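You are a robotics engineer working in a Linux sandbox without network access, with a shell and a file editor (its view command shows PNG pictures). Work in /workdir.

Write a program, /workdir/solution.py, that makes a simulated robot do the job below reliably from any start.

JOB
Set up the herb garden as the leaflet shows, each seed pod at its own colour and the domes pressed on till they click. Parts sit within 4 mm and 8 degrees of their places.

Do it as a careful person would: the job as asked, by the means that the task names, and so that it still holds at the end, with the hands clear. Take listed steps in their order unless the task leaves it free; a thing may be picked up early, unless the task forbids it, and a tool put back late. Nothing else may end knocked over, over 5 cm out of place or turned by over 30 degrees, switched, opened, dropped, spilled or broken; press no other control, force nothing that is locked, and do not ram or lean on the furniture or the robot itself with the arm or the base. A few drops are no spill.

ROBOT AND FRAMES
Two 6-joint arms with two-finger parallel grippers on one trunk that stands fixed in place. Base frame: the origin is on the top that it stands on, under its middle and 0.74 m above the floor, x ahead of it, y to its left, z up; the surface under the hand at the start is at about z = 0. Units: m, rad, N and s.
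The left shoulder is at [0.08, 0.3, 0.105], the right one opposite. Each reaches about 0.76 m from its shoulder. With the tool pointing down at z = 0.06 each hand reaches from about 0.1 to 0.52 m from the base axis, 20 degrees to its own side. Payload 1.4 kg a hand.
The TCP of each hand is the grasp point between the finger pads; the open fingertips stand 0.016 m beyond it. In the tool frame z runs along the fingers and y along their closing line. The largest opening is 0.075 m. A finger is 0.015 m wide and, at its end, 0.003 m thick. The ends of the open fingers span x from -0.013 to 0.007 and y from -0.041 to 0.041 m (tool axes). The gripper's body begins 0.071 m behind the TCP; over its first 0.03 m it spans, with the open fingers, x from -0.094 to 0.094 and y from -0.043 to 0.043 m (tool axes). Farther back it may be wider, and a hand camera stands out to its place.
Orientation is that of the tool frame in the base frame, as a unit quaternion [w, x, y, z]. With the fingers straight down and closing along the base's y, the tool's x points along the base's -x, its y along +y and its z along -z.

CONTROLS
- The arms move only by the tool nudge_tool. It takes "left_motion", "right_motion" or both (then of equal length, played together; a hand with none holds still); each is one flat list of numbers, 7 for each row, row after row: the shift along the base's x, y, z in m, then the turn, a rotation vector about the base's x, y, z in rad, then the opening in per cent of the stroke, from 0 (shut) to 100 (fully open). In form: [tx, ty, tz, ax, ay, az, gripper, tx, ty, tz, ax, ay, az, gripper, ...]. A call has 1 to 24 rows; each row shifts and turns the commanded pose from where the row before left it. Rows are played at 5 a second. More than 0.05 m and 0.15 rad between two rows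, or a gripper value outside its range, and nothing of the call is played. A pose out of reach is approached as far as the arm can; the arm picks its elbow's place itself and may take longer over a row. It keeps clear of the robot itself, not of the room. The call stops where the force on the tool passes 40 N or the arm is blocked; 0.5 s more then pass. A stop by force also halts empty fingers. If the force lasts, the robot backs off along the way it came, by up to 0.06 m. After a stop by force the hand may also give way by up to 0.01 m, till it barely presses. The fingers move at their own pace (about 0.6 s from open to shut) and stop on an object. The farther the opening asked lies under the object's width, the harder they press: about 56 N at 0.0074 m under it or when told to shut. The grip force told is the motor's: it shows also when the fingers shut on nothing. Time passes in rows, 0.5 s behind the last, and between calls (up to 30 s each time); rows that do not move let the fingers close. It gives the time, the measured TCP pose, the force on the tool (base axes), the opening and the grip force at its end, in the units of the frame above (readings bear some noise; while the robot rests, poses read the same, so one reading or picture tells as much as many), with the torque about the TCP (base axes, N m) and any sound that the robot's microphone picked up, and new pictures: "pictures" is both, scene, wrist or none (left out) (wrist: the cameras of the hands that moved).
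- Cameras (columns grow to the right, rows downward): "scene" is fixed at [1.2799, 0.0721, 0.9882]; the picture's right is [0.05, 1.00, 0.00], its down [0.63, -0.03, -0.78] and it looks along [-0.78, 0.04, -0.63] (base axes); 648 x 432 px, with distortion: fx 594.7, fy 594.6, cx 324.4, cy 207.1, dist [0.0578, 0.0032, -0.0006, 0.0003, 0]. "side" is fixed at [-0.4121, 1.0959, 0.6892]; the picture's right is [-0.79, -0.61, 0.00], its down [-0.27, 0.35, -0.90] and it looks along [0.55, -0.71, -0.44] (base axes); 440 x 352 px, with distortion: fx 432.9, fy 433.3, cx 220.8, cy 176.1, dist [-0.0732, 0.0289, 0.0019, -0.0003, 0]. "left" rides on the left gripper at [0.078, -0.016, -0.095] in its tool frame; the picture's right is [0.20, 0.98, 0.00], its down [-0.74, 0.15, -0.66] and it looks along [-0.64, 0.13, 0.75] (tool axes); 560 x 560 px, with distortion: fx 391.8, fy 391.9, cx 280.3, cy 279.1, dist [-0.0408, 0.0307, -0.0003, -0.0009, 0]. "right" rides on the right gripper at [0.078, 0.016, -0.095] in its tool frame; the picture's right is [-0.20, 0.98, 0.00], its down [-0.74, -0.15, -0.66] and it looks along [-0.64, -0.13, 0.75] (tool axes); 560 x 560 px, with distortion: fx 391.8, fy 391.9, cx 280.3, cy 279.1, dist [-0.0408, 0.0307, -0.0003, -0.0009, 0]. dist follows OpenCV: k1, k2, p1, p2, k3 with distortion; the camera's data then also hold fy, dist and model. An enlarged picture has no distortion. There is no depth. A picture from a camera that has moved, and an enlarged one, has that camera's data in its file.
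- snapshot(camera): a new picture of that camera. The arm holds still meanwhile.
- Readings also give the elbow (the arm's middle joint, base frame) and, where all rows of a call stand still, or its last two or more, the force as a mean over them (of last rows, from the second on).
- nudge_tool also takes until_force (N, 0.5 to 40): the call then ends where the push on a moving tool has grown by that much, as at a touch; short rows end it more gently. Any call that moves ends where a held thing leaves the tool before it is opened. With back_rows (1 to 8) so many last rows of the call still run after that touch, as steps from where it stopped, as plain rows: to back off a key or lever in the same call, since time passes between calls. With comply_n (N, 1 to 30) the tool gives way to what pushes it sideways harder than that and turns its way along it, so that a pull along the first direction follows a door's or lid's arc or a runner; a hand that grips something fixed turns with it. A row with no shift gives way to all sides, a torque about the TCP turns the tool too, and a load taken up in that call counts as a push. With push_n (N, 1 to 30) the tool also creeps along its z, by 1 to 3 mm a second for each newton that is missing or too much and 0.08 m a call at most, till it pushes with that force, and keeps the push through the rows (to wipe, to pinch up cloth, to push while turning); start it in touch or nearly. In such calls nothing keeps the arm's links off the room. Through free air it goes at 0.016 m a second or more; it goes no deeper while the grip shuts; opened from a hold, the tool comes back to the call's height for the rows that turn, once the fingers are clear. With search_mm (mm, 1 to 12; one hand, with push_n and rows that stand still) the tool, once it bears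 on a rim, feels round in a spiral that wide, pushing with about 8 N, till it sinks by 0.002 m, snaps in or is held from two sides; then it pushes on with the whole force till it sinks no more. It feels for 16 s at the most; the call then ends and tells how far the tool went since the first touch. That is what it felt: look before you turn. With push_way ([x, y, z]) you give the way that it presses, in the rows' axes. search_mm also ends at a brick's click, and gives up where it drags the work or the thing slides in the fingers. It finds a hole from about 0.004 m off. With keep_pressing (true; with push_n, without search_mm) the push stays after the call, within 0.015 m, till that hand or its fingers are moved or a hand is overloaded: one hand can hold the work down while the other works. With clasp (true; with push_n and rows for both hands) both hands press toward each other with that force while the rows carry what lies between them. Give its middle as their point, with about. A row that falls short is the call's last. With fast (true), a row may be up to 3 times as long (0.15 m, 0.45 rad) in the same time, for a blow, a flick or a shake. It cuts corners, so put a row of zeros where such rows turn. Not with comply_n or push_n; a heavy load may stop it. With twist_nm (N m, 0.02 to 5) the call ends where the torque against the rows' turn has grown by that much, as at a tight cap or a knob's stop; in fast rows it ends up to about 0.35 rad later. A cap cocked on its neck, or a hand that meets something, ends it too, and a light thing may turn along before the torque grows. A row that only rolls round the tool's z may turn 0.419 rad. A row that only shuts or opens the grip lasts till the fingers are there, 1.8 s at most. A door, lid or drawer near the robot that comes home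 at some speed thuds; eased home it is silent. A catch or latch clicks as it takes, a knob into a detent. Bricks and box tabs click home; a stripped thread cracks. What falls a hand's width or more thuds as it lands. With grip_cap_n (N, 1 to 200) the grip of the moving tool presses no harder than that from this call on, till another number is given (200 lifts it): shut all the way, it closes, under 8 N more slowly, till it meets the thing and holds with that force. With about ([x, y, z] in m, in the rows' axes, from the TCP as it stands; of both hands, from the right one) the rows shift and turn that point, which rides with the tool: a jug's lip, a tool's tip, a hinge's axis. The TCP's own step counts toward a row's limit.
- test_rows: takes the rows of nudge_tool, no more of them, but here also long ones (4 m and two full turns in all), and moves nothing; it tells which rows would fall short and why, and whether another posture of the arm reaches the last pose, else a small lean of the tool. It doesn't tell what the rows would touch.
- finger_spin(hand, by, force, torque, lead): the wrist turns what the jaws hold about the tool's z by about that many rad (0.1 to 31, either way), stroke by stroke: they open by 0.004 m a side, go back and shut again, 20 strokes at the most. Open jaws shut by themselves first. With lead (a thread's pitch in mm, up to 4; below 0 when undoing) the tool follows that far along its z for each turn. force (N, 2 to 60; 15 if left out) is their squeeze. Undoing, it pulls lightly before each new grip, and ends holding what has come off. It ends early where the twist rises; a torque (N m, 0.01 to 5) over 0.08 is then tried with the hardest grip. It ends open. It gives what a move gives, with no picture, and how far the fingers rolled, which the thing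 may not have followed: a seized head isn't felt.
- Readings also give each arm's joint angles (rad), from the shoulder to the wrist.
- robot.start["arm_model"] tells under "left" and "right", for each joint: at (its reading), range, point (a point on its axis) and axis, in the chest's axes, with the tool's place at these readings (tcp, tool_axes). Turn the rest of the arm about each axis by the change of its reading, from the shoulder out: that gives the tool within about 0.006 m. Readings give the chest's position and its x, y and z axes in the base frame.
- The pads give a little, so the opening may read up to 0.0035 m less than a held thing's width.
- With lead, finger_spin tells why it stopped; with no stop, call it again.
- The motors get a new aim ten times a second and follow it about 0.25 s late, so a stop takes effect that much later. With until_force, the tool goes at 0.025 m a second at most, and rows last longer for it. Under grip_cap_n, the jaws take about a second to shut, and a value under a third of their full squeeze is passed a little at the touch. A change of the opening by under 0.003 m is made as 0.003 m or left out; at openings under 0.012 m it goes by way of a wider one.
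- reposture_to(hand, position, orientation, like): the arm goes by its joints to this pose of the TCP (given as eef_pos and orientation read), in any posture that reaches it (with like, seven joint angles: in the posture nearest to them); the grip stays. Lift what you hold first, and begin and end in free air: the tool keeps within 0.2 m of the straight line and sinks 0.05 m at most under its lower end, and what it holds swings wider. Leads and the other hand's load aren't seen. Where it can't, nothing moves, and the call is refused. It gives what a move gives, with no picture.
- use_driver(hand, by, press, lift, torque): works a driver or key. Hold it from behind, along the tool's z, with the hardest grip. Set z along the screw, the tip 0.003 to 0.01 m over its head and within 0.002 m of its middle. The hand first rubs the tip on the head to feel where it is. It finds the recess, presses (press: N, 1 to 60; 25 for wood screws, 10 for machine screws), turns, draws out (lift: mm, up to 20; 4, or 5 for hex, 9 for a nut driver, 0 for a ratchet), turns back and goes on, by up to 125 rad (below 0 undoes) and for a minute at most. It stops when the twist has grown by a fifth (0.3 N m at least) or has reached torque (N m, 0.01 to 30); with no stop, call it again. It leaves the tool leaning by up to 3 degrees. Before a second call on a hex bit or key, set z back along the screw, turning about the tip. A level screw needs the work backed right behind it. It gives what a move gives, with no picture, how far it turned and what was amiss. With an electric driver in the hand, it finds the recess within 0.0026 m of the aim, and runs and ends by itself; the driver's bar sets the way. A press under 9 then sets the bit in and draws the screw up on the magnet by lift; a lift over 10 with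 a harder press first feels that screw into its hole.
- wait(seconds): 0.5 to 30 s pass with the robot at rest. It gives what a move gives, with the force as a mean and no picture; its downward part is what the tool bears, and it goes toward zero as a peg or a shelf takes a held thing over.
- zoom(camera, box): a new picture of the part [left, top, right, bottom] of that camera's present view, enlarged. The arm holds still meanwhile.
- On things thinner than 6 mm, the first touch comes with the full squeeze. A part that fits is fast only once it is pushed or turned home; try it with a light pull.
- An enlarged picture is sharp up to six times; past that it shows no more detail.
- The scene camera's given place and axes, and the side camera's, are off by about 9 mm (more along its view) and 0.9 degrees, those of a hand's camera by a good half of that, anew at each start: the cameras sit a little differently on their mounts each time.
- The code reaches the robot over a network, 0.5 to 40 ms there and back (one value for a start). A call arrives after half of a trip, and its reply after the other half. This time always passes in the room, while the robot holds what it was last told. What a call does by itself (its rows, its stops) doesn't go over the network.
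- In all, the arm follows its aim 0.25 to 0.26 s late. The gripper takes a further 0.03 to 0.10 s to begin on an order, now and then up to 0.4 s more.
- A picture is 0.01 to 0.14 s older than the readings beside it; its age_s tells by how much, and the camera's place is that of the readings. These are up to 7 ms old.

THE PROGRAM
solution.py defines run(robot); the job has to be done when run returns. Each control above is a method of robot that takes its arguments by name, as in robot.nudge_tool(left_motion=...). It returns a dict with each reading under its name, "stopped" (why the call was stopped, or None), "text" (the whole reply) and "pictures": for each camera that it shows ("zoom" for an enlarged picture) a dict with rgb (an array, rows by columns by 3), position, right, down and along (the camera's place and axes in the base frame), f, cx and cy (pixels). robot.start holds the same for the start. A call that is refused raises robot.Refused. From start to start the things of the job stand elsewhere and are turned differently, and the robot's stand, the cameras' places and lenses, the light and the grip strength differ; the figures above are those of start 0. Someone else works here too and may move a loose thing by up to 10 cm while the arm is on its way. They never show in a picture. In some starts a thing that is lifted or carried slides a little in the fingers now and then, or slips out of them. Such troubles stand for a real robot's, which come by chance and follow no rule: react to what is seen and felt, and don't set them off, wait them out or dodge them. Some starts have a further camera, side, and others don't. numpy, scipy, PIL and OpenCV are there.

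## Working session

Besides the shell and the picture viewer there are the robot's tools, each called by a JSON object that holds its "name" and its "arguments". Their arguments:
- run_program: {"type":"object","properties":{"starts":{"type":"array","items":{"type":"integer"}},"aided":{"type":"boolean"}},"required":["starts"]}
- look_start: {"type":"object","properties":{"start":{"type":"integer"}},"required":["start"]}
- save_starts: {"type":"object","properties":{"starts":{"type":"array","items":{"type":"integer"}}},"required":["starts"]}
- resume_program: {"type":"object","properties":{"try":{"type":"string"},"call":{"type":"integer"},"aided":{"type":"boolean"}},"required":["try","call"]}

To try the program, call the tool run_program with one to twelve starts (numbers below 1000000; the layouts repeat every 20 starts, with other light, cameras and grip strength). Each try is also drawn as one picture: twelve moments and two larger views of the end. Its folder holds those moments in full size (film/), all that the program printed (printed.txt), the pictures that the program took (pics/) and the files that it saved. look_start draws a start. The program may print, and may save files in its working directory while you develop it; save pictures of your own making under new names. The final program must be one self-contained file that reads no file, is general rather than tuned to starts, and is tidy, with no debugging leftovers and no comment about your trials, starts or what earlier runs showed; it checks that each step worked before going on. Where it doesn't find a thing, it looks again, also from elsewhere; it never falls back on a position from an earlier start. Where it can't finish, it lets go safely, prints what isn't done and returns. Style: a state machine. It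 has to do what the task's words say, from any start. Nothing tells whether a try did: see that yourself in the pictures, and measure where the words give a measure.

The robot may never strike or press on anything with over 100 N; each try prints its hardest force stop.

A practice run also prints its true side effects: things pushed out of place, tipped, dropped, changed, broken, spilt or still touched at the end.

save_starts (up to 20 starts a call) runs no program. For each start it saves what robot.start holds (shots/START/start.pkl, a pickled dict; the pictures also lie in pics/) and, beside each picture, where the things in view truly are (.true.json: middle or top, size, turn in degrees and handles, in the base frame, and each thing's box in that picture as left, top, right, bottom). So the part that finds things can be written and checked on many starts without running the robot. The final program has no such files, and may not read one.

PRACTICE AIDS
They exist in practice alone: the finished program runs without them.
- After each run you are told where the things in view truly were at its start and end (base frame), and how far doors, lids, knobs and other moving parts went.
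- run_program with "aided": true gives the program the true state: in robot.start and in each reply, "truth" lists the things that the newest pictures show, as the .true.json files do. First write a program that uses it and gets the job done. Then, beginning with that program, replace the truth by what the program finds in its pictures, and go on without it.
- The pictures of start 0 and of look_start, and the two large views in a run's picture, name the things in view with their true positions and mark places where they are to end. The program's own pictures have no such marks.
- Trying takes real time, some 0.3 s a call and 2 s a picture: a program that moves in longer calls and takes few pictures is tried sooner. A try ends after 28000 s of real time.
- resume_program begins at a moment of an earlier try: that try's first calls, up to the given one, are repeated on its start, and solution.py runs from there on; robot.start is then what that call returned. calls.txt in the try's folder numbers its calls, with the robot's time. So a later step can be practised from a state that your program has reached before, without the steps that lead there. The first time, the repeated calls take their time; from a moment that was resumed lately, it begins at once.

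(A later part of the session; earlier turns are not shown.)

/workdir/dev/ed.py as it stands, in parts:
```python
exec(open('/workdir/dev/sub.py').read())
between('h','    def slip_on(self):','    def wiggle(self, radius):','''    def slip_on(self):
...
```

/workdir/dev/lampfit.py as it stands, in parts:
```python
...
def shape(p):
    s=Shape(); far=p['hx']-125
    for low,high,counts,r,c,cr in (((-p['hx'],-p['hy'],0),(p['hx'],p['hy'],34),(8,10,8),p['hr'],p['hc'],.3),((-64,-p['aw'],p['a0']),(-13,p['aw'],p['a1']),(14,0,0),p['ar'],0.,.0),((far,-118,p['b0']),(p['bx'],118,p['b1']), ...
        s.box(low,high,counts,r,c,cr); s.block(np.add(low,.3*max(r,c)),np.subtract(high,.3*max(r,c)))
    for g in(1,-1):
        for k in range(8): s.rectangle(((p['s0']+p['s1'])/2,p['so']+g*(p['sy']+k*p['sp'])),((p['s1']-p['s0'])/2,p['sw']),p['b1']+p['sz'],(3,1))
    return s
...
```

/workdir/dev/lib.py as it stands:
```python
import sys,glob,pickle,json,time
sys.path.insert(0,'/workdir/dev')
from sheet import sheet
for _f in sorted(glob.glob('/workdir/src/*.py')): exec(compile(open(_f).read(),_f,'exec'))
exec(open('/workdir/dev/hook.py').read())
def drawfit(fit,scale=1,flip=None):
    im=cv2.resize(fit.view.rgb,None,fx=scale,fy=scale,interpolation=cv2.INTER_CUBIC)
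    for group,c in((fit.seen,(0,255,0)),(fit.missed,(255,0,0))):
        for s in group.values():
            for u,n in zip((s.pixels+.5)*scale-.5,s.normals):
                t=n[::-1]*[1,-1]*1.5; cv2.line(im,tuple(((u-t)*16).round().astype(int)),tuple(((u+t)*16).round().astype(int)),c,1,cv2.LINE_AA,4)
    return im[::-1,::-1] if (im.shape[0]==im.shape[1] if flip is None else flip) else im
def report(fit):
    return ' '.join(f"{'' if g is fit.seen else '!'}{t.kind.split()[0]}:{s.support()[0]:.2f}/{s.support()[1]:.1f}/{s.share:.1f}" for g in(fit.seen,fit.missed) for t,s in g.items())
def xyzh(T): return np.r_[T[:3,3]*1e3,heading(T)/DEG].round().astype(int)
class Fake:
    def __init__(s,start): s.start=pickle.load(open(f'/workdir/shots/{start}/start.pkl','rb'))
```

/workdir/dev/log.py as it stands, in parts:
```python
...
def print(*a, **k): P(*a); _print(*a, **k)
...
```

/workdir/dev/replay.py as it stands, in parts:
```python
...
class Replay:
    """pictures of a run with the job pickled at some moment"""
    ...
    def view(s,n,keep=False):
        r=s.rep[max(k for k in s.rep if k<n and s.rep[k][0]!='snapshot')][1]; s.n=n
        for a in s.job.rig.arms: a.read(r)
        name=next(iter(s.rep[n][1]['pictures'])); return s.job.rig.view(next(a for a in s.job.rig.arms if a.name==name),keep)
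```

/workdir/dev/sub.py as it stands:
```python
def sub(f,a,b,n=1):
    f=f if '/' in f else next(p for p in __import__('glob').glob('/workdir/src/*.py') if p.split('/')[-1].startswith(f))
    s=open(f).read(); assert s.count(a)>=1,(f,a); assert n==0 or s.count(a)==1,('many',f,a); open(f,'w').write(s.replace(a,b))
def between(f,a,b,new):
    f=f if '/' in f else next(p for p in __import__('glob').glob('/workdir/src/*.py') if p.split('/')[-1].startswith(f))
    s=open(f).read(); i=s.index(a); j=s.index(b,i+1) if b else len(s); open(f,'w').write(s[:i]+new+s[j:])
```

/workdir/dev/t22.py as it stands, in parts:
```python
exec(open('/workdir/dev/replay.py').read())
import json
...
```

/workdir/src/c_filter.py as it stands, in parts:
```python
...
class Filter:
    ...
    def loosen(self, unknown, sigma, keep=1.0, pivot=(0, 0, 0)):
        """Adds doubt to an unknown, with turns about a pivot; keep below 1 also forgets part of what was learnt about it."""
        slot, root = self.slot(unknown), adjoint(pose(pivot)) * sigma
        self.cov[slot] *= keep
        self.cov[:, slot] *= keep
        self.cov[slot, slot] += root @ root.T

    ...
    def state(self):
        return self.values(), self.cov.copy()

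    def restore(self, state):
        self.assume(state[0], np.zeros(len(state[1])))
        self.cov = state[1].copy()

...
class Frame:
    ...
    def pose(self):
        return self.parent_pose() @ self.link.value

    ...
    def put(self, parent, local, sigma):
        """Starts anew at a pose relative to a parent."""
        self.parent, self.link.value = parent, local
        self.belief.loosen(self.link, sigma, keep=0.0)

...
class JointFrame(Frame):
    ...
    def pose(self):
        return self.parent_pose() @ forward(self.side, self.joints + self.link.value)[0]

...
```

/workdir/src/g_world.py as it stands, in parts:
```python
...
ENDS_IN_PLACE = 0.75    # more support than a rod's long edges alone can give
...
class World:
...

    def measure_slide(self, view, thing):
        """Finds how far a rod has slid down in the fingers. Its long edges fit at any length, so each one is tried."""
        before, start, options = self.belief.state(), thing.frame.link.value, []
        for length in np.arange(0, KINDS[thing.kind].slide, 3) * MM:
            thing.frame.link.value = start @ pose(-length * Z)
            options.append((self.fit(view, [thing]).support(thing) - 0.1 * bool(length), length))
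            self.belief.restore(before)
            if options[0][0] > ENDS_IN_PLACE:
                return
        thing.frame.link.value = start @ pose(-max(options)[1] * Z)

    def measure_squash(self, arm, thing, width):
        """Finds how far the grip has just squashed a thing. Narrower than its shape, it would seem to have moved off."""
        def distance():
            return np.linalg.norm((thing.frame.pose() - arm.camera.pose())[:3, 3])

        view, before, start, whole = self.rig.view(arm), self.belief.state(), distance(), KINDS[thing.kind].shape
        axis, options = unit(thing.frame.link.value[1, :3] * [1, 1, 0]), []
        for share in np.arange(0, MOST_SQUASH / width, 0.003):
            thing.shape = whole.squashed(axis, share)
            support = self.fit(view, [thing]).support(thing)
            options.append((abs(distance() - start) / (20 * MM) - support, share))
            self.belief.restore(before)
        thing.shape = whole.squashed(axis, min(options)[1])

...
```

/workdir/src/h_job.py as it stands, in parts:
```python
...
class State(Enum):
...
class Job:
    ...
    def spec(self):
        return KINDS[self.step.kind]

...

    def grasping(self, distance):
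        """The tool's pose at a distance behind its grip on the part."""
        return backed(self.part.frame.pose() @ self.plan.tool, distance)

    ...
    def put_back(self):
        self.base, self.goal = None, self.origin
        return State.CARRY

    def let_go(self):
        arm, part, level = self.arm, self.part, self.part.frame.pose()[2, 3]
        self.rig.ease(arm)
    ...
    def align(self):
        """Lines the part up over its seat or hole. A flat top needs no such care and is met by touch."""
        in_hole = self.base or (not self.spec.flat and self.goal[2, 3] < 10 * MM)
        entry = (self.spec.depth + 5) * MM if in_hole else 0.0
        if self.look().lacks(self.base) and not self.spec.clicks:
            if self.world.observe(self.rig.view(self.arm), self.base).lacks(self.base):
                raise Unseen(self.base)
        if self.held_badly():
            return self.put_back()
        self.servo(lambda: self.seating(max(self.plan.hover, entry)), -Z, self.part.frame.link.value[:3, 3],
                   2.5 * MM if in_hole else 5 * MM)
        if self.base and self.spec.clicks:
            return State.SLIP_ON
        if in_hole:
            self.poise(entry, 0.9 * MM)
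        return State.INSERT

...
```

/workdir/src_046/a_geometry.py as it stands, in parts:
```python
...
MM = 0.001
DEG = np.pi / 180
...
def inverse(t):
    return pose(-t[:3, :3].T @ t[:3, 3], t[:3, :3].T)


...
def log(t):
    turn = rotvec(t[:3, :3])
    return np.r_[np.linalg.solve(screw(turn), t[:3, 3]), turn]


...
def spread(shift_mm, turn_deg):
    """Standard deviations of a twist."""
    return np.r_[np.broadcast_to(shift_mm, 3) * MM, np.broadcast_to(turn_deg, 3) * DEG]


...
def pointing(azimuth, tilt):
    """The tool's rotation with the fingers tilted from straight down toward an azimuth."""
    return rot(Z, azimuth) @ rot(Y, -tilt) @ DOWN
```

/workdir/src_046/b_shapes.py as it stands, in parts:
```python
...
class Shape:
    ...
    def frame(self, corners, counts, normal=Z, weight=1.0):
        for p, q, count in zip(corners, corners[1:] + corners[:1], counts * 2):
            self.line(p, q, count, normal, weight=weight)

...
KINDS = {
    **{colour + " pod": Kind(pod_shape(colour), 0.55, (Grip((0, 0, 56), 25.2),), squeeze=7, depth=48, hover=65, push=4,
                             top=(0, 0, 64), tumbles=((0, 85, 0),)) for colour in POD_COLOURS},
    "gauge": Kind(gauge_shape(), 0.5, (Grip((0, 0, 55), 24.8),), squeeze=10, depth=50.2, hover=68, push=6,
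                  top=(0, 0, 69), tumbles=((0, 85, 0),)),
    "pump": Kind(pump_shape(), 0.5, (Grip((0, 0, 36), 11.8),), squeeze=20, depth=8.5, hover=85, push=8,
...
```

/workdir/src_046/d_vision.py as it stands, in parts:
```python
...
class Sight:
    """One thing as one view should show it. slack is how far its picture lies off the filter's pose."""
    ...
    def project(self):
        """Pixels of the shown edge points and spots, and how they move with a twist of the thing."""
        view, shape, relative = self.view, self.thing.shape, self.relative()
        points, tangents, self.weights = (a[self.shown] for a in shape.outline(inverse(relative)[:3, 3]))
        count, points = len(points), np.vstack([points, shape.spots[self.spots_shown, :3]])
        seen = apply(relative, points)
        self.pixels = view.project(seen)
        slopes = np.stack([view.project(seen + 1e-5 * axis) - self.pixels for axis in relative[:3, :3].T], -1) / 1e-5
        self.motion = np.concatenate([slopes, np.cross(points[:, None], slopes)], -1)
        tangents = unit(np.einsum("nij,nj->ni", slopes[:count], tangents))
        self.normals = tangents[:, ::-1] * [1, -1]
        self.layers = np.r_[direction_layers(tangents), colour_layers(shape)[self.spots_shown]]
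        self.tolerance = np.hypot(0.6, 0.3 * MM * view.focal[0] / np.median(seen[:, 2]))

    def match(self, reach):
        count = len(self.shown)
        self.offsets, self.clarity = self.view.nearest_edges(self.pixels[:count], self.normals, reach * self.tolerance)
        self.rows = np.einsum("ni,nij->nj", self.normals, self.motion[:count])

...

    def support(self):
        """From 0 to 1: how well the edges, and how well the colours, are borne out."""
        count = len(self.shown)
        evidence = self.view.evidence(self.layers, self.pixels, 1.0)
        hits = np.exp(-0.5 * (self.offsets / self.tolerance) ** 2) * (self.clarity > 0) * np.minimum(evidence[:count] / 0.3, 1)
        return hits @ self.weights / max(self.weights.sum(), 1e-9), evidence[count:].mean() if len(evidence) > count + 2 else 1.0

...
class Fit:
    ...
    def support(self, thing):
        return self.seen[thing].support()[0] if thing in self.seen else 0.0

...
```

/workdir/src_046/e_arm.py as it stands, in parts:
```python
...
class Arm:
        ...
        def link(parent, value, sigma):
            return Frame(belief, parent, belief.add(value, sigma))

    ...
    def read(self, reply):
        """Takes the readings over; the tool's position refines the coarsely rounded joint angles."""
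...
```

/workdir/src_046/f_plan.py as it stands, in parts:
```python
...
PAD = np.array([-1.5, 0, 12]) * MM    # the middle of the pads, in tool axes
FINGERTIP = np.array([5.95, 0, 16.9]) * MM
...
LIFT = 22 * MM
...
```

```bash
cd /workdir; for s in 337 305; do echo "=== $s"; awk '/^REACH.* post/ {f=1} f' runs/050_start$s/log.txt | grep -v '^travel\|^settle\|^CHOOSE\|^ALIGN\|^RELEASE' | cut -c1-170 | head -75; done; grep -h 'grille\|INJECT' runs/050_start*/log.txt | tr '\n' ';'
```

```text
=== 337
REACH n=79 t=162 post
@84 post:76/8 hand [-0.2 1.5 40.4 -0. 0.3 -0.2]
@86 post:82/8 hand [ 0.9 1.7 -0.4 -0.2 -0. -0.3]
GRASP n=86 t=176 post
#88 grip_c=25 F [-2 0 1] w 23.5 g 25 z 111.4
@89 post:78/6 hand [ 1.1 0.4 -0.9 -0.3 -0.2 0.1]
@91 post:68/8 hand [ 1.3 0.2 -1. -0.5 0.3 -0.1]
CARRY n=91 t=181 post
@95 post:73/8 hand [ 1.3 -0.1 -0.9 -0.6 0.1 -0.4] seat [-1.9 -2.3 20.7 0. 0.4 0.1]
INSERT n=95 t=189 post
#96 until_=12 F [8 4 2] w 23.5 g 24 z 124.6
#97 push_n=4.701478507828773 F [6 3 8] w 23.5 g 24 z 123.4
CHECK n=100 t=198 post
@101 post:75/8 hand [-0. -1.2 41.3 -1.1 1.9 -2. ] seat [ 1.6 -0.9 1. 0.2 0.3 1.6]
plan left cost 4.2 tilt 45 az 0>1 (0, 0, 58) from [473. -66. 14.]
REACH n=101 t=198 post
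@108 post:73/7 hand [-4.2 -1.6 38.2 0.6 -1.4 -0.3]
@111 post:75/7 hand [-0.1 1.3 41.3 0.2 0.2 0.4]
@113 post:67/4 hand [-1.1 -1.3 -0.4 0.4 -0.2 0.2]
GRASP n=113 t=224 post
#115 grip_c=25 F [-1 3 -1] w 23.5 g 24 z 81.7
@116 post:63/2 hand [-0.9 0.4 -0.5 0.8 -0.2 0.7]
INJECT slide
#120 grip_c=25 F [2 0 1] w 23.5 g 25 z 99.4
@121 post:59/4 hand [16.5 0.7 16.7 0.7 -0.1 1.3]
CARRY n=121 t=232 post
CARRY n=121 t=232 post
@123 post:71/7 hand [15.9 0.8 17.9 0.6 -2.6 1.6] seat [ 2.7 1.2 53.3 0.8 -1.9 -0.4]
RECOVER n=123 t=235 post !! Blocked []
@125 post:67/7 hand [17.1 0.6 19. -1.5 -4.2 0.2] seat [ 2.7 4.9 87.7 -1.1 -6.2 2.3]
FIND n=125 t=237 post
@131 purple:81/4 gauge:82/7 pot:67/7 pot:70/7 pot:67/7 pot:71/4 tank:61/3
CARRY n=131 t=255 post
RECOVER n=132 t=260 post !! Blocked []
@134 post:63/7 hand [16.7 0.6 18.5 -2.7 -3.7 -0.9]
FIND n=134 t=262 post
@138 green:92/3 purple:68/8 pink:80/8 gauge:72/7 pot:63/7 pot:75/4 pot:65/7 tank:52/5 lamp:44/1
CARRY n=138 t=272 post
RECOVER n=140 t=280 post !! Blocked []
@142 post:71/8 hand [17.2 0.6 18.8 -2.2 -4.2 -0.4]
FIND n=142 t=281 post
@146 green:89/3 purple:68/8 pink:81/8 gauge:73/7 pot:67/7 pot:76/4 pot:64/7 tank:55/5 lamp:49/1
CARRY n=146 t=291 post
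RECOVER n=148 t=299 post !! Blocked []
@150 post:68/8 hand [17.9 0.6 19.3 -2.4 -5. -0.3]
FIND n=150 t=300 post
@153 green:80/4 pink:81/9 gauge:72/5 pot:68/7 pot:66/7 pot:69/7 pot:63/7
CARRY n=153 t=308 post
RECOVER n=154 t=314 post !! Blocked []
@156 post:72/7 hand [17.3 0.7 18.4 -1.7 -4.2 0.1]
FIND n=156 t=315 post
@159 green:83/5 pink:82/9 gauge:71/5 pot:66/7 pot:66/7 pot:68/7 pot:63/7
CARRY n=159 t=323 post
RECOVER n=160 t=329 post !! Blocked []
@162 post:69/7 hand [16.6 0.5 17.1 -2.5 -3.4 -0.8]
FIND n=162 t=330 post
@165 purple:79/3 gauge:81/7 pot:70/7 pot:70/7 pot:66/7 pot:75/4 tank:61/3
CARRY n=165 t=338 post
RECOVER n=166 t=343 post !! Blocked []
@168 post:74/7 hand [16.4 0.6 17.1 -1.7 -3.2 -0. ]
FIND n=168 t=345 post
@171 purple:79/2 gauge:81/7 pot:71/7 pot:70/7 pot:65/7 pot:76/4 tank:65/3
CARRY n=171 t=352 post
RECOVER n=172 t=357 post !! Blocked []
@174 post:81/6 hand [16.4 0.6 17.1 -1.6 -3.1 -0.1]
FIND n=174 t=358 post
@177 green:86/6 pink:80/9 gauge:74/5 pot:66/7 pot:66/7 pot:71/7 pot:63/7
CARRY n=177 t=366 post
RECOVER n=178 t=372 post !! Blocked []
@180 post:92/6 hand [16.1 0.5 16.7 -1.5 -2.8 -0.1]
FIND n=180 t=373 post
@183 green:83/5 pink:78/9 gauge:75/4 pot:70/7 pot:64/7 pot:70/7 pot:60/7
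CARRY n=183 t=381 post
@187 post:73/7 hand [16.1 0.4 16.5 -0.3 -2.7 0.6] seat [ 4. -3.7 60.9 -0.6 -0.9 -1.7]
RECOVER n=187 t=396 post !! Blocked []
=== 305
REACH n=90 t=172 post
@95 post:71/8 hand [ 0.5 0. 44.6 0.4 0.5 0.2]
@98 post:65/8 hand [-0.5 -0.9 39.5 0.4 0.1 0.1]
@100 post:72/8 hand [-2.2 0.9 -1. -0. -0.1 0.4]
@102 post:77/8 hand [ 0.2 0.3 -0.6 -0.2 -0.4 0.3]
GRASP n=102 t=192 post
#104 grip_c=25 F [ 0 -1 0] w 23.4 g 23 z 104.2
@105 post:86/5 hand [-0.3 -0.1 -0.3 -0.5 -0.3 0.3]
@107 post:75/8 hand [-0.2 -0.2 -0.3 -0.7 0.4 -0.1]
CARRY n=107 t=197 post
@111 post:73/8 hand [-0.1 0. -0.4 -0.2 0.2 0.2] seat [ 1.2 -0.6 29. 0.4 -0.9 -0.2]
@115 post:66/7 hand [-0. 0.1 -0.4 0.3 0.2 0.9] seat [ 0.1 -1.3 22.5 -0.2 -0. -0.6]
INSERT n=115 t=210 post
#116 until_=12 F [7 4 2] w 23.4 g 23 z 119.3
#117 push_n=4.5236606239958865 F [5 3 6] w 23.4 g 23 z 117.2
CHECK n=120 t=219 post
@121 post:73/8 hand [-5.5 -3. 40.9 0.5 1.3 0.3] seat [2.5 0.9 0.8 0.3 0.3 1.6]
plan left cost 4.3 tilt 45 az 1>9 (0, 0, 58) from [481. -48. 15.]
REACH n=121 t=219 post
@128 post:88/8 hand [-2.2 -0.2 40.7 0.4 -0.6 -0.4]
@130 post:74/5 hand [ 2.2 1.6 1.8 -0.4 0.4 0.1]
@133 post:71/5 hand [-0.9 -0.3 -0.9 -0.2 -0.3 0.1]
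GRASP n=133 t=245 post
#135 grip_c=25 F [-2 2 0] w 23.4 g 23 z 86.1
@136 post:83/3 hand [ 7.7 0. 7.3 -0.1 -0.2 0. ]
RECOVER n=136 t=248 post !! Blocked []
FIND n=139 t=253 post
@143 purple:92/4 gauge:87/7 pot:71/7 pot:70/7 pot:67/7 pot:77/4 tank:62/1 post:57/8
plan left cost 4.3 tilt 44 az 3>9 (0, 0, 90) from [480. -48. 6.]
REACH n=143 t=267 post
@148 post:56/8 hand [ 1.5 -2.8 41.3 -0.4 -1.4 0.5]
@152 post:55/8 hand [ 0.3 1.2 37.8 -0.4 -0.6 0.1]
@154 post:69/7 hand [-3.7 -0.8 -6.3 0.6 -1.7 0.3]
@157 post:75/8 hand [-0.3 -0.1 -0. 0.4 0.1 -0. ]
GRASP n=157 t=295 post
#159 grip_c=25 F [ 0 -1 0] w 23.4 g 23 z 117.4
@160 post:86/6 hand [-0.7 -0.6 0. 0.2 0.2 0.6]
INJECT slide
#164 grip_c=25 F [-1 1 1] w 23.4 g 25 z 134.8
@165 post:74/6 hand [11.4 -0.5 11.9 0.6 -0.7 1.1]
CARRY n=165 t=303 post
CARRY n=165 t=303 post
@167 post:93/6 hand [11.4 -0.6 12. 0.8 -1. 1. ] seat [ 0.6 2.7 54.2 0.4 0.2 -0.1]
RECOVER n=167 t=306 post !! Blocked []
@169 post:94/6 hand [11.7 -0.8 11.8 0.6 -0.8 0.7] seat [ 0.4 1.5 89.7 -3.7 -3.4 0.3]
FIND n=169 t=307 post
@176 green:92/3 purple:82/8 pink:87/8 gauge:81/7 pot:68/7 pot:71/7 pot:76/4 tank:60/2 dome:92/2 !deck:24/1
CARRY n=176 t=328 post
RECOVER n=178 t=336 post !! Blocked []
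@180 post:72/5 hand [ 9.5 -0.3 11.6 0.5 -3.9 1.6]
FIND n=180 t=338 post
@183 purple:91/3 gauge:87/7 pot:69/7 pot:68/7 pot:69/7 pot:75/4 tank:65/1
CARRY n=183 t=345 post
RECOVER n=184 t=350 post !! Blocked []
@186 post:82/6 hand [ 8.9 0.1 12. 1.5 -3.4 2.4]
FIND n=186 t=352 post
@190 green:87/3 purple:83/8 pink:87/8 gauge:81/7 pot:65/7 pot:69/7 pot:74/4 tank:64/2 dome:91/2 !deck:27/1
CARRY n=190 t=361 post
RECOVER n=192 t=369 post !! Blocked []
@194 post:80/6 hand [ 8.5 0.3 12. 2.1 -3. 2.8]
FIND n=194 t=371 post
@198 green:90/3 purple:81/8 pink:86/8 gauge:83/7 pot:69/7 pot:71/7 pot:73/4 tank:65/2 !deck:22/1
CARRY n=198 t=380 post
RECOVER n=200 t=388 post !! Blocked []
@202 post:84/6 hand [ 7.9 0.4 11.8 2.4 -2.7 3. ]
FIND n=202 t=390 post
@205 green:85/7 purple:97/2 pink:86/9 gauge:75/5 pot:71/7 pot:67/7 pot:70/7 pot:69/7
CARRY n=205 t=397 post
RECOVER n=206 t=403 post !! Blocked []
@208 post:87/6 hand [ 9. 0.5 13.3 4. -1. 4.4]
FIND n=208 t=405 post
@211 purple:90/4 gauge:88/7 pot:70/7 pot:70/7 pot:67/7 pot:75/4 tank:64/1
CARRY n=211 t=411 post
RECOVER n=212 t=417 post !! Blocked []
@214 post:87/6 hand [ 9.1 0.6 12.6 5.7 1.6 5.7]
INJECT flip;grille flip True front seen True;grille flip False front seen True;grille flip False front seen True;INJECT slide;INJECT flip;grille flip True front seen True;grille flip False front seen True;grille flip False front seen True;INJECT slide;grille flip False front seen True;grille flip False front seen True;INJECT slide;grille flip False front seen True;grille flip False front seen True;INJECT slide;
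```

```bash
cd /workdir && for s in 326 338; do echo "=== $s"; awk '/^REACH.* post/ {f=1} f' runs/050_start$s/log.txt | grep  '^plan\|INJECT\|^@\|RECOVER\|INSERT' | cut -c1-150 | head -48; done
```

```text
=== 326
@100 post:61/8 hand [ 0.6 0.2 42.5 0.2 0.4 0. ]
@102 post:80/8 hand [-2.1 1.2 -2.9 -0.4 -0.4 -0.2]
@106 post:64/8 hand [ 1. -0.4 -0.3 -0.1 0.1 0.1]
@109 post:88/6 hand [ 0.2 0.3 -0.2 0.1 -0.1 -0.1]
@111 post:91/8 hand [ 0.1 0.3 -0.1 -0. 0.3 -0.1]
@115 post:81/8 hand [-0.1 0.3 0. -0. 0.3 0.1] seat [ 1.3 -0. 19.4 -0. 0.1 -0.2]
INSERT n=115 t=212 post
@121 post:69/8 hand [-5.3 -3.3 41.6 0.6 1.6 0.2] seat [ 1.4 -0.5 0.7 0.2 0.4 0.5]
plan left cost 4.3 tilt 45 az 1>7 (0, 0, 58) from [476. -56. 15.]
@128 post:86/8 hand [-2.8 -0.9 40.7 0.4 -0.4 -0.1]
@130 post:63/5 hand [-2.8 -0.7 -0.7 0.6 -0.5 -0.6]
@133 post:75/5 hand [ 0.4 0.5 1.6 -0.3 0.1 -0.2]
@136 post:78/3 hand [ 0.3 0.1 1.5 -0.1 0.2 -0.4]
INJECT slide
@141 post:92/6 hand [14.5 0.1 14.5 -0.6 -0.4 0.1]
@143 post:91/6 hand [14.7 0.1 14.5 -0.7 -0.8 0.1] seat [-1.4 3.1 53.2 0.7 0. -0. ]
@145 post:93/5 hand [15. 0. 14.6 -0.7 -1.1 0.2] seat [ 0.3 1.4 56.6 0.3 -0.4 0.3]
INSERT n=145 t=259 post
@152 post:70/8 hand [22.4 0.7 60.5 -0.6 -1.2 0.2] seat [-3.1 1.6 -0.4 -0.1 -0. 0. ]
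plan left cost 4.3 tilt 45 az 1>7 (0, 0, 58) from [473. -55. 15.]
@154 post:82/8 hand [-0.9 -1.4 37. 1.2 -0.8 0.5]
@156 post:83/7 hand [-1.5 -0.1 42.4 0. -0.2 -0.1]
@158 post:73/5 hand [-0.4 -2.1 -1.3 0.3 -0.3 -0. ]
@162 post:76/4 hand [-0.2 -0.6 0.6 -0.1 -0.6 -0.2]
@165 post:89/3 hand [-0.1 -0. 0.3 0.2 -0.4 -0.4]
@167 post:88/5 hand [ 0.3 -0.1 0.5 0.1 0.4 -0.2]
@171 tank:91/1 post:81/6 hand [ 0.6 0.2 0.6 0.1 1.2 -0. ] seat [-1.5 0.1 55.2 0.3 1.2 0.1]
@174 tank:91/1 post:64/5 hand [ 0.6 0.2 0.3 0.2 1.2 -0. ] seat [ 0.2 -0.7 58.7 -0.2 -0.1 0.2]
@176 tank:93/1 post:79/5 hand [ 0.2 0.2 0.2 0. 0.9 -0.1] seat [-0.1 0.7 45.6 0.2 -0.3 -0. ]
INSERT n=176 t=298 post
@178 tank:89/3 post:54/5 hand [23.3 0.4 22.5 0.5 1. -0.3] seat [ 3.5 0.1 -29.8 0.2 -0.5 -0.2]
@181 tank:69/3 hand [20.1 1.1 5.6 0.6 4.3 0.7] seat [ -0.6 0.9 -22.7 0.3 -0.7 0.1]
@187 post:63/4 hand [17.7 -0.1 9.2 6.5 2.1 6.1] seat [ 6.8 -5. 55.7 -0.3 -2.3 -8.2]
@189 post:64/5 hand [30.8 -0.2 21. 6.6 2.5 6. ] seat [-0. -0.3 41.4 -0.1 0.4 -0.2]
RECOVER n=189 t=321 post !! Blocked []
@191 post:40/5 hand [28.9 -0.3 21.4 3.5 2.3 3.2] seat [ 2.3 -1.1 88.2 -3.2 -3.6 4.1]
@198 green:87/4 purple:85/8 pink:87/8 gauge:79/7 pot:67/7 pot:67/6 pot:75/5 tank:56/3 deck:59/2 dome:91/2
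@203 post:55/5 hand [28.6 -0.2 21.7 3.5 2.3 3.4] seat [ 2.3 -2. 53.4 -0.2 -0.1 -0.2]
@207 post:49/5 hand [27.4 -0.1 22.2 2.4 3.7 1.6] seat [ 0.6 -1.6 59.4 -0.7 1.3 2. ]
@211 post:55/5 hand [26.8 -0.1 22.6 1.6 3.7 0.8] seat [ 3.8 0.4 58.5 0.1 -0.2 1.2]
@213 post:52/5 hand [26.6 -0.1 22.8 1. 3.5 0.4] seat [ 1.6 0.9 58.5 0. -0.4 0.7]
INSERT n=213 t=376 post
@220 post:63/8 hand [30.9 -1.3 70. 1.8 3.1 -1.2] seat [-2.1 5.7 -0.6 0.4 0.7 0.7]
plan left cost 4.9 tilt 45 az 0>7 (0, 0, 58) from [472. -50. 15.]
@222 post:69/7 hand [ 5.9 2.3 40.2 0.2 0.7 1.1]
@224 post:78/8 hand [ 0.9 -0.2 41.3 -0.3 0.2 0.3]
@226 post:77/5 hand [-1.2 -0.9 -1.1 0.2 -0.4 -0.1]
@229 post:76/3 hand [ 9.9 0.4 8.9 0.5 -0.2 0.2]
=== 338
@75 post:88/8 hand [ 0.6 0.6 42.3 0. 0.4 -0.3]
@77 post:90/8 hand [-0.7 -0.1 -1.9 0.1 -0.2 -0.2]
@80 post:94/7 hand [-0.7 -0.1 -1.7 0.3 -0.1 -0.2]
@82 post:88/9 hand [-0.2 -0.1 -1.9 0.3 1.2 -0. ]
@86 post:87/8 hand [-0.3 -0.1 -1.9 0.1 1. -0.1] seat [-0.9 2.1 19.8 0.3 0.2 0.5]
INSERT n=86 t=175 post
@92 post:91/8 hand [-4.8 -3.1 39.5 0.4 3. 0.6] seat [ 2.7 -1.4 1.1 0.3 0.4 -0.8]
plan left cost 4.2 tilt 45 az -2>-6 (0, 0, 58) from [469. -62. 15.]
@99 post:88/8 hand [-1.4 -1.2 40.4 0.3 -0.4 -0.3]
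@101 post:70/5 hand [ 2.7 0.8 0.8 -0.2 -0.1 -0.4]
@106 post:77/5 hand [-0.3 -0. 1.3 -0.2 0.2 -0.2]
@109 post:89/4 hand [ 5.9 0.1 7.7 -0.1 0.4 -0.2]
RECOVER n=109 t=217 post !! Blocked []
@117 green:87/6 pink:86/9 gauge:88/3 pot:68/7 pot:68/7 pot:65/7 pot:65/7 post:87/5
plan left cost 4.2 tilt 43 az -2>-6 (0, 0, 58) from [469. -62. 10.]
@123 post:83/8 hand [-2.2 -0.5 34.7 -0. -3. -1. ]
@125 post:83/8 hand [-1.4 -0.8 40.8 0.2 -0.2 -0.1]
@127 post:77/5 hand [-0.3 -1.3 -2.1 0.2 0.1 -0.3]
@130 post:72/4 hand [-0.2 0.1 -2.3 0.4 0.2 -0.1]
INJECT slide
@135 post:84/5 hand [16.9 0.3 14.5 0.3 0.3 0.2]
@138 post:90/4 hand [16.8 0.2 14.4 0.3 0.8 0.2] seat [ 0.6 0.1 57.9 0.3 0.8 0.1]
INSERT n=138 t=271 post
@145 post:76/8 hand [27. 1.6 62.3 0.7 -0.2 -0.7] seat [-3.2 3.2 -0.3 0.3 0.6 0.6]
plan left cost 4.6 tilt 45 az -1>-6 (0, 0, 90) from [467. -59. 15.]
@147 post:85/7 hand [-3. 0.1 37. 1.2 -0.3 0.4]
@149 post:77/8 hand [-0. 1.6 41.5 -0. 0.9 0.2]
@151 post:84/7 hand [-0.3 -0.6 -0.5 0.8 -0.4 0.1]
@154 post:88/6 hand [-0.7 0.2 -0.1 0.9 -0.5 0.4]
@156 post:92/6 hand [-1.1 0.2 0.2 1. -0.9 0.6]
@160 post:87/6 hand [-1.1 0.1 -0.1 0.8 -0.2 0.2] seat [-2.6 2.3 58.2 -0.3 0.7 0.3]
@162 post:89/6 hand [-1.2 0.1 -0.1 0.7 0.4 0. ] seat [-0.5 -1. 56.1 0. 1. 0.3]
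@164 post:92/6 hand [-1.3 0. -0.1 0.6 0.7 -0.1] seat [-1.2 -0.2 46.2 0.1 0.1 0.1]
@169 post:91/6 hand [-1.3 0. -0.1 0.4 0.9 -0.2] seat [ 0.1 0.5 45.2 -0.2 0.1 0.2]
INSERT n=169 t=310 post
@171 tank:82/1 post:79/6 hand [-1.3 0.2 -0.2 0.1 1.4 -0.1] seat [ 2.8 -0.4 15.4 -0.1 -1.2 0.1]
@174 tank:63/2 post:71/5 hand [ 3.7 0.2 -4.4 0.1 4.9 0.4] seat [ 2.9 -0.4 -2.9 0. -0.9 0.1]
@178 tank:86/2 post:72/6 hand [-6.7 -1.7 31.2 0.7 2.9 0.3] seat [ 2. -0.2 -1.3 0.1 -0.8 0.1]
```

```bash
cd /workdir && awk '/INJECT slide/ {f=1} f' runs/050_start337/log.txt | grep '^travel\|RECOVER\|^settle' | cut -c1-170 | head -12; python - <<'E'
exec(open('/workdir/dev/sub.py').read())
sub('d','''        count, points = len(points), np.vstack([points, shape.spots[self.spots_shown, :3]])
''','''        self.crosswise = np.abs(tangents[:, 2]) < 0.5
        count, points = len(points), np.vstack([points, shape.spots[self.spots_shown, :3]])
''')
sub('d','''    def support(self):
        """From 0 to 1: how well the edges, and how well the colours, are borne out."""
        count = len(self.shown)
''','''    def support(self, chosen=True):
        """From 0 to 1: how well the edges, or the chosen points of them, and how well the colours are borne out."""
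        count, weights = len(self.shown), self.weights * chosen
''')
sub('d',"return hits @ self.weights / max(self.weights.sum(), 1e-9), evidence","return hits @ weights / max(weights.sum(), 6), evidence")
between('g','    def measure_slide(','    def measure_squash(','''    def measure_slide(self, view, thing):
        """Finds how far a rod has slid down in the fingers. Its long edges fit at any length, so an end has to show it."""
        before, start, options = self.belief.state(), thing.frame.link.value, []
        for length in np.arange(0, KINDS[thing.kind].slide, 3) * MM:
            thing.frame.link.value = start @ pose(-length * Z)
            fit = self.fit(view, [thing])
            sight = fit.seen.get(thing)
            if not length or (sight and sight.support(sight.crosswise)[0] > 0.5):
                options.append((fit.support(thing) - 0.1 * bool(length), length))
            self.belief.restore(before)
            if options[0][0] > ENDS_IN_PLACE:
                return
        thing.frame.link.value = start @ pose(-max(options)[1] * Z)

''')
sub('h','''        self.base, self.goal = None, self.origin
        return State.CARRY
''','''        self.base, self.goal = None, self.origin
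        if not self.into_hole():
            self.plan.hover = LIFT
        return State.CARRY
''')
sub('h','''    def grasping(self, distance):
''','''    def into_hole(self):
        """Whether the part's goal is a seat or a hole of its board rather than a flat top."""
        return self.base or (not self.spec.flat and self.goal[2, 3] < 10 * MM)

    def grasping(self, distance):
''')
sub('h',"        in_hole = self.base or (not self.spec.flat and self.goal[2, 3] < 10 * MM)\n","        in_hole = self.into_hole()\n")
E
cat > dev/t24.py <<'E'
exec(open('/workdir/dev/replay.py').read())
import re
s=sys.argv[1]
lg=open(f'/workdir/runs/050_start{s}/log.txt').read().split('\n')
pk=sorted(glob.glob(f'/workdir/runs/049_start{s}/j*_CARRY.pkl' if s!='337' else f'/workdir/runs/049_start{s}/j*.pkl'))[-1]
R=Replay(f'050_start{s}','../'+pk.split('/runs/')[1]); job=R.job; w=job.world; arm=job.rig.arms[0]
post=next(t for t in w.everything if t.kind=='post')
for t in w.everything: t.found=t is post
prev=None; tool=None; held=False
_s=Sight.support; trace=[]
for l in lg:
    m=re.match(r'plan left cost \S+ tilt (\d+) .*\(0, 0, (58|90)\)',l)
    if m:
        tilt=round(int(m[1])/5)*5*DEG; middle=np.array([0,0,int(m[2])])*MM+Z*((FINGERTIP-PAD)@(np.sin(tilt),0,np.cos(tilt)))
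        tool=pose(middle,pointing(0,tilt))@pose(-PAD); held=False; g=m[2]
    if l.startswith('GRASP') and tool is not None: held=True; k=0
    if l.startswith(('RELEASE','FIND')): held=False
    m=re.match(r'@(\d+) .*hand \[(.*?)\]',l)
    if m:
        h=np.array(m[2].split(),float)
        if held and k<7:
            k+=1; res=[]
            for seed in range(3):
                v=R.view(int(m[1]))
                post.frame.put(arm.hand,pose(prev[:3]*MM,Rotation.from_rotvec(prev[3:]*DEG).as_matrix())@inverse(tool),np.zeros(6)); w.loosen(post,spread(1.5,1.5))
                st=w.belief.state(); a=post.frame.link.value.copy(); w.measure_slide(v,post); d=np.linalg.norm((post.frame.link.value-a)[:3,3])*1e3
                f=w.fit(v,[post]); sg=f.seen.get(post); res.append('%2.0f (%.2f e%.2f)'%(d,f.support(post),sg.support(sg.crosswise)[0] if sg else 0)); w.belief.restore(st)
            print(s,'grip',g,'@'+m[1],'logged %.0f'%np.linalg.norm((h-prev)[:3]),'now',*res)
        prev=h
    if l.startswith('INJECT slide'): print('   injected')
E
export OMP_NUM_THREADS=1; (python dev/t24.py 326 > /tmp/a & python dev/t24.py 338 > /tmp/b; wait); cat /tmp/a /tmp/b; python dev/t22.py | grep -E ' (725) '
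```

```text
travel left short [-1.1 -0.2 -4.7] dq [ 0. 0.4 0. 0.3 -0.3 -0.2] goal [ 47. 47. 35. 68. 119. 39.] F [-2. 3. -2.] None
settle []
RECOVER n=123 t=235 post !! Blocked []
travel left short [-0.4 -0.2 0.8] dq [-0.3 -0. -0.2 0.2 -0.4 0.2] goal [-35. -13. 88. 81. 90. -0.] F [2. 1. 4.] None
RECOVER n=132 t=260 post !! Blocked []
travel left short [ 2.1 1.6 -6.3] dq [-0.2 1. 0.5 -0.2 -0.4 -0.7] goal [-35. -13. 88. 81. 90. -0.] F [-0. 0. 1.] None
travel left short [-200.7 514. 79.5] dq [-80.4 -62.3 61.2 7.4 -24. -36.4] goal [ 45. 50. 27. 73. 114. 36.] F [-0. 0. 1.] None
RECOVER n=140 t=280 post !! Blocked []
travel left short [ 1.1 2.2 -4.6] dq [-0.2 1. 0.1 0.1 0. -0.5] goal [-35. -13. 88. 81. 90. -0.] F [-1. 0. 2.] None
RECOVER n=148 t=299 post !! Blocked []
travel left short [ 1.2 1. -5. ] dq [-0.4 1. 0.1 0.2 -0.6 -0. ] goal [-35. -13. 88. 81. 90. -0.] F [ 0. -1. 2.] None
RECOVER n=154 t=314 post !! Blocked []
326 grip 58 @136 logged 0 now  0 (0.78 e0.00)  0 (0.77 e0.00)  0 (0.50 e0.15)
   injected
326 grip 58 @141 logged 19 now 24 (0.91 e0.97) 24 (0.89 e0.97) 21 (0.91 e0.98)
326 grip 58 @143 logged 0 now  0 (0.91 e0.99)  0 (0.85 e0.90)  0 (0.91 e0.99)
326 grip 58 @145 logged 0 now  0 (0.93 e0.99)  0 (0.93 e0.99)  0 (0.93 e0.99)
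326 grip 58 @165 logged 1 now  0 (0.00 e0.00)  0 (0.85 e0.00)  0 (0.86 e0.00)
326 grip 58 @167 logged 0 now  0 (0.87 e1.00)  0 (0.87 e1.00)  0 (0.91 e1.00)
326 grip 58 @171 logged 0 now  0 (0.81 e1.00)  0 (0.85 e1.00)  0 (0.86 e1.00)
326 grip 58 @174 logged 0 now  0 (0.90 e0.98)  0 (0.91 e0.98)  0 (0.90 e0.98)
326 grip 58 @176 logged 0 now  0 (0.84 e0.99)  0 (0.83 e1.00)  0 (0.80 e0.91)
326 grip 58 @178 logged 32 now  0 (0.67 e1.00)  0 (0.67 e0.98)  0 (0.69 e0.98)
326 grip 58 @181 logged 17 now 15 (0.36 e0.58) 15 (0.40 e0.64) 15 (0.37 e0.61)
326 grip 58 @229 logged 15 now  0 (0.51 e0.10)  0 (0.74 e0.00)  0 (0.51 e0.04)
326 grip 90 @254 logged 1 now  0 (0.83 e0.99)  0 (0.84 e0.99)  0 (0.82 e0.98)
326 grip 90 @256 logged 0 now  0 (0.80 e0.99)  0 (0.89 e1.00)  0 (0.89 e1.00)
326 grip 90 @260 logged 0 now  0 (0.86 e0.99)  0 (0.81 e0.99)  0 (0.85 e0.98)
326 grip 90 @262 logged 1 now  0 (0.76 e1.00)  0 (0.77 e0.99)  0 (0.81 e0.99)
326 grip 90 @264 logged 0 now  0 (0.85 e0.99)  0 (0.87 e0.99)  0 (0.87 e0.99)
326 grip 90 @266 logged 0 now  0 (0.76 e1.00)  0 (0.79 e1.00)  0 (0.76 e1.00)
326 grip 90 @269 logged 5 now  0 (0.59 e0.99)  0 (0.59 e1.00)  0 (0.62 e0.99)
338 grip 58 @109 logged 9 now  0 (0.86 e0.00)  0 (0.82 e0.00)  0 (0.58 e0.09)
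338 grip 58 @130 logged 1 now  0 (0.77 e0.00)  0 (0.77 e0.00)  0 (0.77 e0.00)
   injected
338 grip 58 @135 logged 24 now  0 (0.53 e0.09)  0 (0.54 e0.09)  0 (0.53 e0.09)
338 grip 58 @138 logged 0 now  0 (0.79 e0.00)  0 (0.90 e0.00)  0 (0.90 e0.00)
338 grip 90 @154 logged 1 now  0 (0.90 e0.99)  0 (0.88 e0.99)  0 (0.90 e0.99)
338 grip 90 @156 logged 1 now  0 (0.97 e0.99)  0 (0.95 e0.99)  0 (0.97 e0.99)
338 grip 90 @160 logged 0 now  0 (0.85 e0.99)  0 (0.86 e0.99)  0 (0.86 e0.99)
338 grip 90 @162 logged 0 now  0 (0.91 e1.00)  0 (0.91 e1.00)  0 (0.88 e0.99)
338 grip 90 @164 logged 0 now  0 (0.90 e0.99)  0 (0.93 e0.99)  0 (0.90 e0.99)
338 grip 90 @169 logged 0 now  0 (0.93 e0.99)  0 (0.93 e0.99)  0 (0.93 e0.99)
338 grip 90 @171 logged 0 now  0 (0.83 e1.00)  0 (0.82 e1.00)  0 (0.82 e1.00)
0 725 0.88/0.56 pad [ -0.7  -0.3 116.7] turn [ 0.4  0.7 -0.2] bottom [ -0.    0.6 -19.4]
1 725 0.87/0.54 pad [ -1.    0.  116.8] turn [ 0.1  0.7 -0.2] bottom [ -0.    0.2 -19.4]
2 725 0.89/0.65 pad [  0.4   0.1 116.2] turn [ 0.4 -0.2 -0.2] bottom [  0.3   0.5 -18.8]
3 725 0.88/0.61 pad [  0.6   0.2 116.2] turn [ 0.2 -0.1 -0.4] bottom [  0.2   0.3 -18.7]
4 725 0.89/0.54 pad [ -0.7  -0.5 116.7] turn [ 0.2  0.7 -0.4] bottom [ -0.    0.4 -19.4]
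5 725 0.88/0.62 pad [  0.6   0.2 116.2] turn [ 0.2 -0.1 -0.4] bottom [  0.3   0.3 -18.8]
```

```bash
cd /workdir && cp -r src src_051 && cat src/*.py > solution.py && python -c "import ast;ast.parse(open('solution.py').read());print('ok')" && wc -l solution.py && diff final_046.py solution.py | head -300
```

```text
ok
2467 solution.py
666a667
>     front_seen: bool = False    # for a thing whose outline is the same from the front and from the back
851a853
>         self.crosswise = np.abs(tangents[:, 2]) < 0.5
872,874c874,876
<     def support(self):
<         """From 0 to 1: how well the edges, and how well the colours, are borne out."""
<         count = len(self.shown)
---
>     def support(self, chosen=True):
>         """From 0 to 1: how well the edges, or the chosen points of them, and how well the colours are borne out."""
>         count, weights = len(self.shown), self.weights * chosen
877c879
<         return hits @ self.weights / max(self.weights.sum(), 1e-9), evidence[count:].mean() if len(evidence) > count + 2 else 1.0
---
>         return hits @ weights / max(weights.sum(), 6), evidence[count:].mean() if len(evidence) > count + 2 else 1.0
1561a1564,1565
> ENDS_IN_PLACE = 0.75    # more support than a rod's long edges alone can give
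> GRILLE_PITCH = 4.1      # in millimetres
1599c1603
<         thing.shape, thing.found = KINDS[thing.kind].shape, False
---
>         thing.shape, thing.found, thing.front_seen = KINDS[thing.kind].shape, False, False
1663a1668,1670
>         for thing in wanted:
>             if KINDS[thing.kind].rod and self.hold_on(thing) is not None:
>                 self.measure_slide(view, thing)
1683a1691,1704
>     def measure_slide(self, view, thing):
>         """Finds how far a rod has slid down in the fingers. Its long edges fit at any length, so an end has to show it."""
>         before, start, options = self.belief.state(), thing.frame.link.value, []
>         for length in np.arange(0, KINDS[thing.kind].slide, 3) * MM:
>             thing.frame.link.value = start @ pose(-length * Z)
>             fit = self.fit(view, [thing])
>             sight = fit.seen.get(thing)
>             if not length or (sight and sight.support(sight.crosswise)[0] > 0.5):
>                 options.append((fit.support(thing) - 0.1 * bool(length), length))
>             self.belief.restore(before)
>             if options[0][0] > ENDS_IN_PLACE:
>                 return
>         thing.frame.link.value = start @ pose(-max(options)[1] * Z)
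> 
1704a1726,1743
>     def read_grille(self, sight):
>         """Turns the pump's frame round if the grille is not on the long face that was taken for its front. Returns whether it did.
> 
>         A hidden face tells nothing, and bars once seen count for more than a face that shows none."""
>         pump, eye, across = sight.thing, inverse(sight.relative())[:3, 3], np.linspace(-13, 13, 53)
>         points = np.array([[(15 * np.sign(eye[0]), y, z) for y in across] for z in (10, 14, 18)]) * MM
>         hidden = self.taken().hide(apply(pump.frame.pose(), eye), apply(pump.frame.pose(), points.reshape(-1, 3)), -0.7 * MM)
>         pixels = sight.pixels_of(points).astype(np.float32)
>         if abs(unit(eye)[0]) < 0.3 or hidden.mean() > 0.2 or not sight.view.shows(pixels).all():
>             return False
>         light = cv2.remap(sight.view.tones[..., 0], pixels, None, cv2.INTER_LINEAR).mean(0)
>         barred = abs((light - light.mean()) @ np.exp(2j * np.pi * across / GRILLE_PITCH)) / len(across) > 0.015
>         mistaken = barred != (eye[0] < 0) and (barred or not pump.front_seen)
>         pump.front_seen |= barred
>         if mistaken:
>             pump.frame.turn(Z, np.pi)
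>         return mistaken
> 
1893a1933
> MOST_SLIDE = 10 * MM
1962,1969d2001
< def shows_grille(sight, side):
<     """Whether a long face of the pump shows the bars of its grille."""
<     across = np.linspace(-13, 13, 53)
<     points = np.array([[(15 * side, y, z) for y in across] for z in (10, 14, 18)]) * MM
<     light = cv2.remap(sight.view.tones[..., 0], sight.pixels_of(points).astype(np.float32), None, cv2.INTER_LINEAR).mean(0)
<     return abs((light - light.mean()) @ np.exp(2j * np.pi * across / 4.1)) / len(across) > 0.015
< 
< 
2013a2046,2049
>     def into_hole(self):
>         """Whether the part's goal is a seat or a hole of its board rather than a flat top."""
>         return self.base or (not self.spec.flat and self.goal[2, 3] < 10 * MM)
> 
2031a2068,2075
>     def held_badly(self):
>         """Whether a rod on its way to its seat has slid so far that its lower end can't be watched."""
>         return self.base and self.spec.rod and self.slide() > MOST_SLIDE
> 
>     def turned_about(self, fit):
>         """Whether a look has shown that the part faces the other way than was believed."""
>         return self.part.kind == "pump" and self.part in fit.seen and self.world.read_grille(fit.seen[self.part])
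> 
2062a2107,2108
>         if not self.into_hole():
>             self.plan.hover = LIFT
2154,2157c2200
<         sight = self.look().seen[part]
<         facing = unit(inverse(sight.relative())[:3, 3])[0]
<         if part.kind == "pump" and abs(facing) > 0.3 and shows_grille(sight, np.sign(facing)) != (facing < 0):
<             part.frame.turn(Z, np.pi)
---
>         self.turned_about(self.look())
2189c2232,2234
<         self.look(may_be_hidden=True)
---
>         if self.turned_about(self.look(may_be_hidden=True)):
>             self.origin = self.origin @ pose(rotation=rot(Z, np.pi))
>             return self.put_back()
2199c2244
<         if self.base and (not reachable or self.step.setbacks >= MOST_SETBACKS):
---
>         if self.base and (not reachable or self.held_badly() or self.step.setbacks >= MOST_SETBACKS):
2209c2254
<         in_hole = self.base or (not self.spec.flat and self.goal[2, 3] < 10 * MM)
---
>         in_hole = self.into_hole()
2213a2259,2260
>         if self.held_badly():
>             return self.put_back()
2398a2446,2448
>         if arm.held and isinstance(trouble, Blocked):
>             self.unsettle(part, 1.5, 3)
>             self.world.observe(self.rig.view(arm), part)
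```

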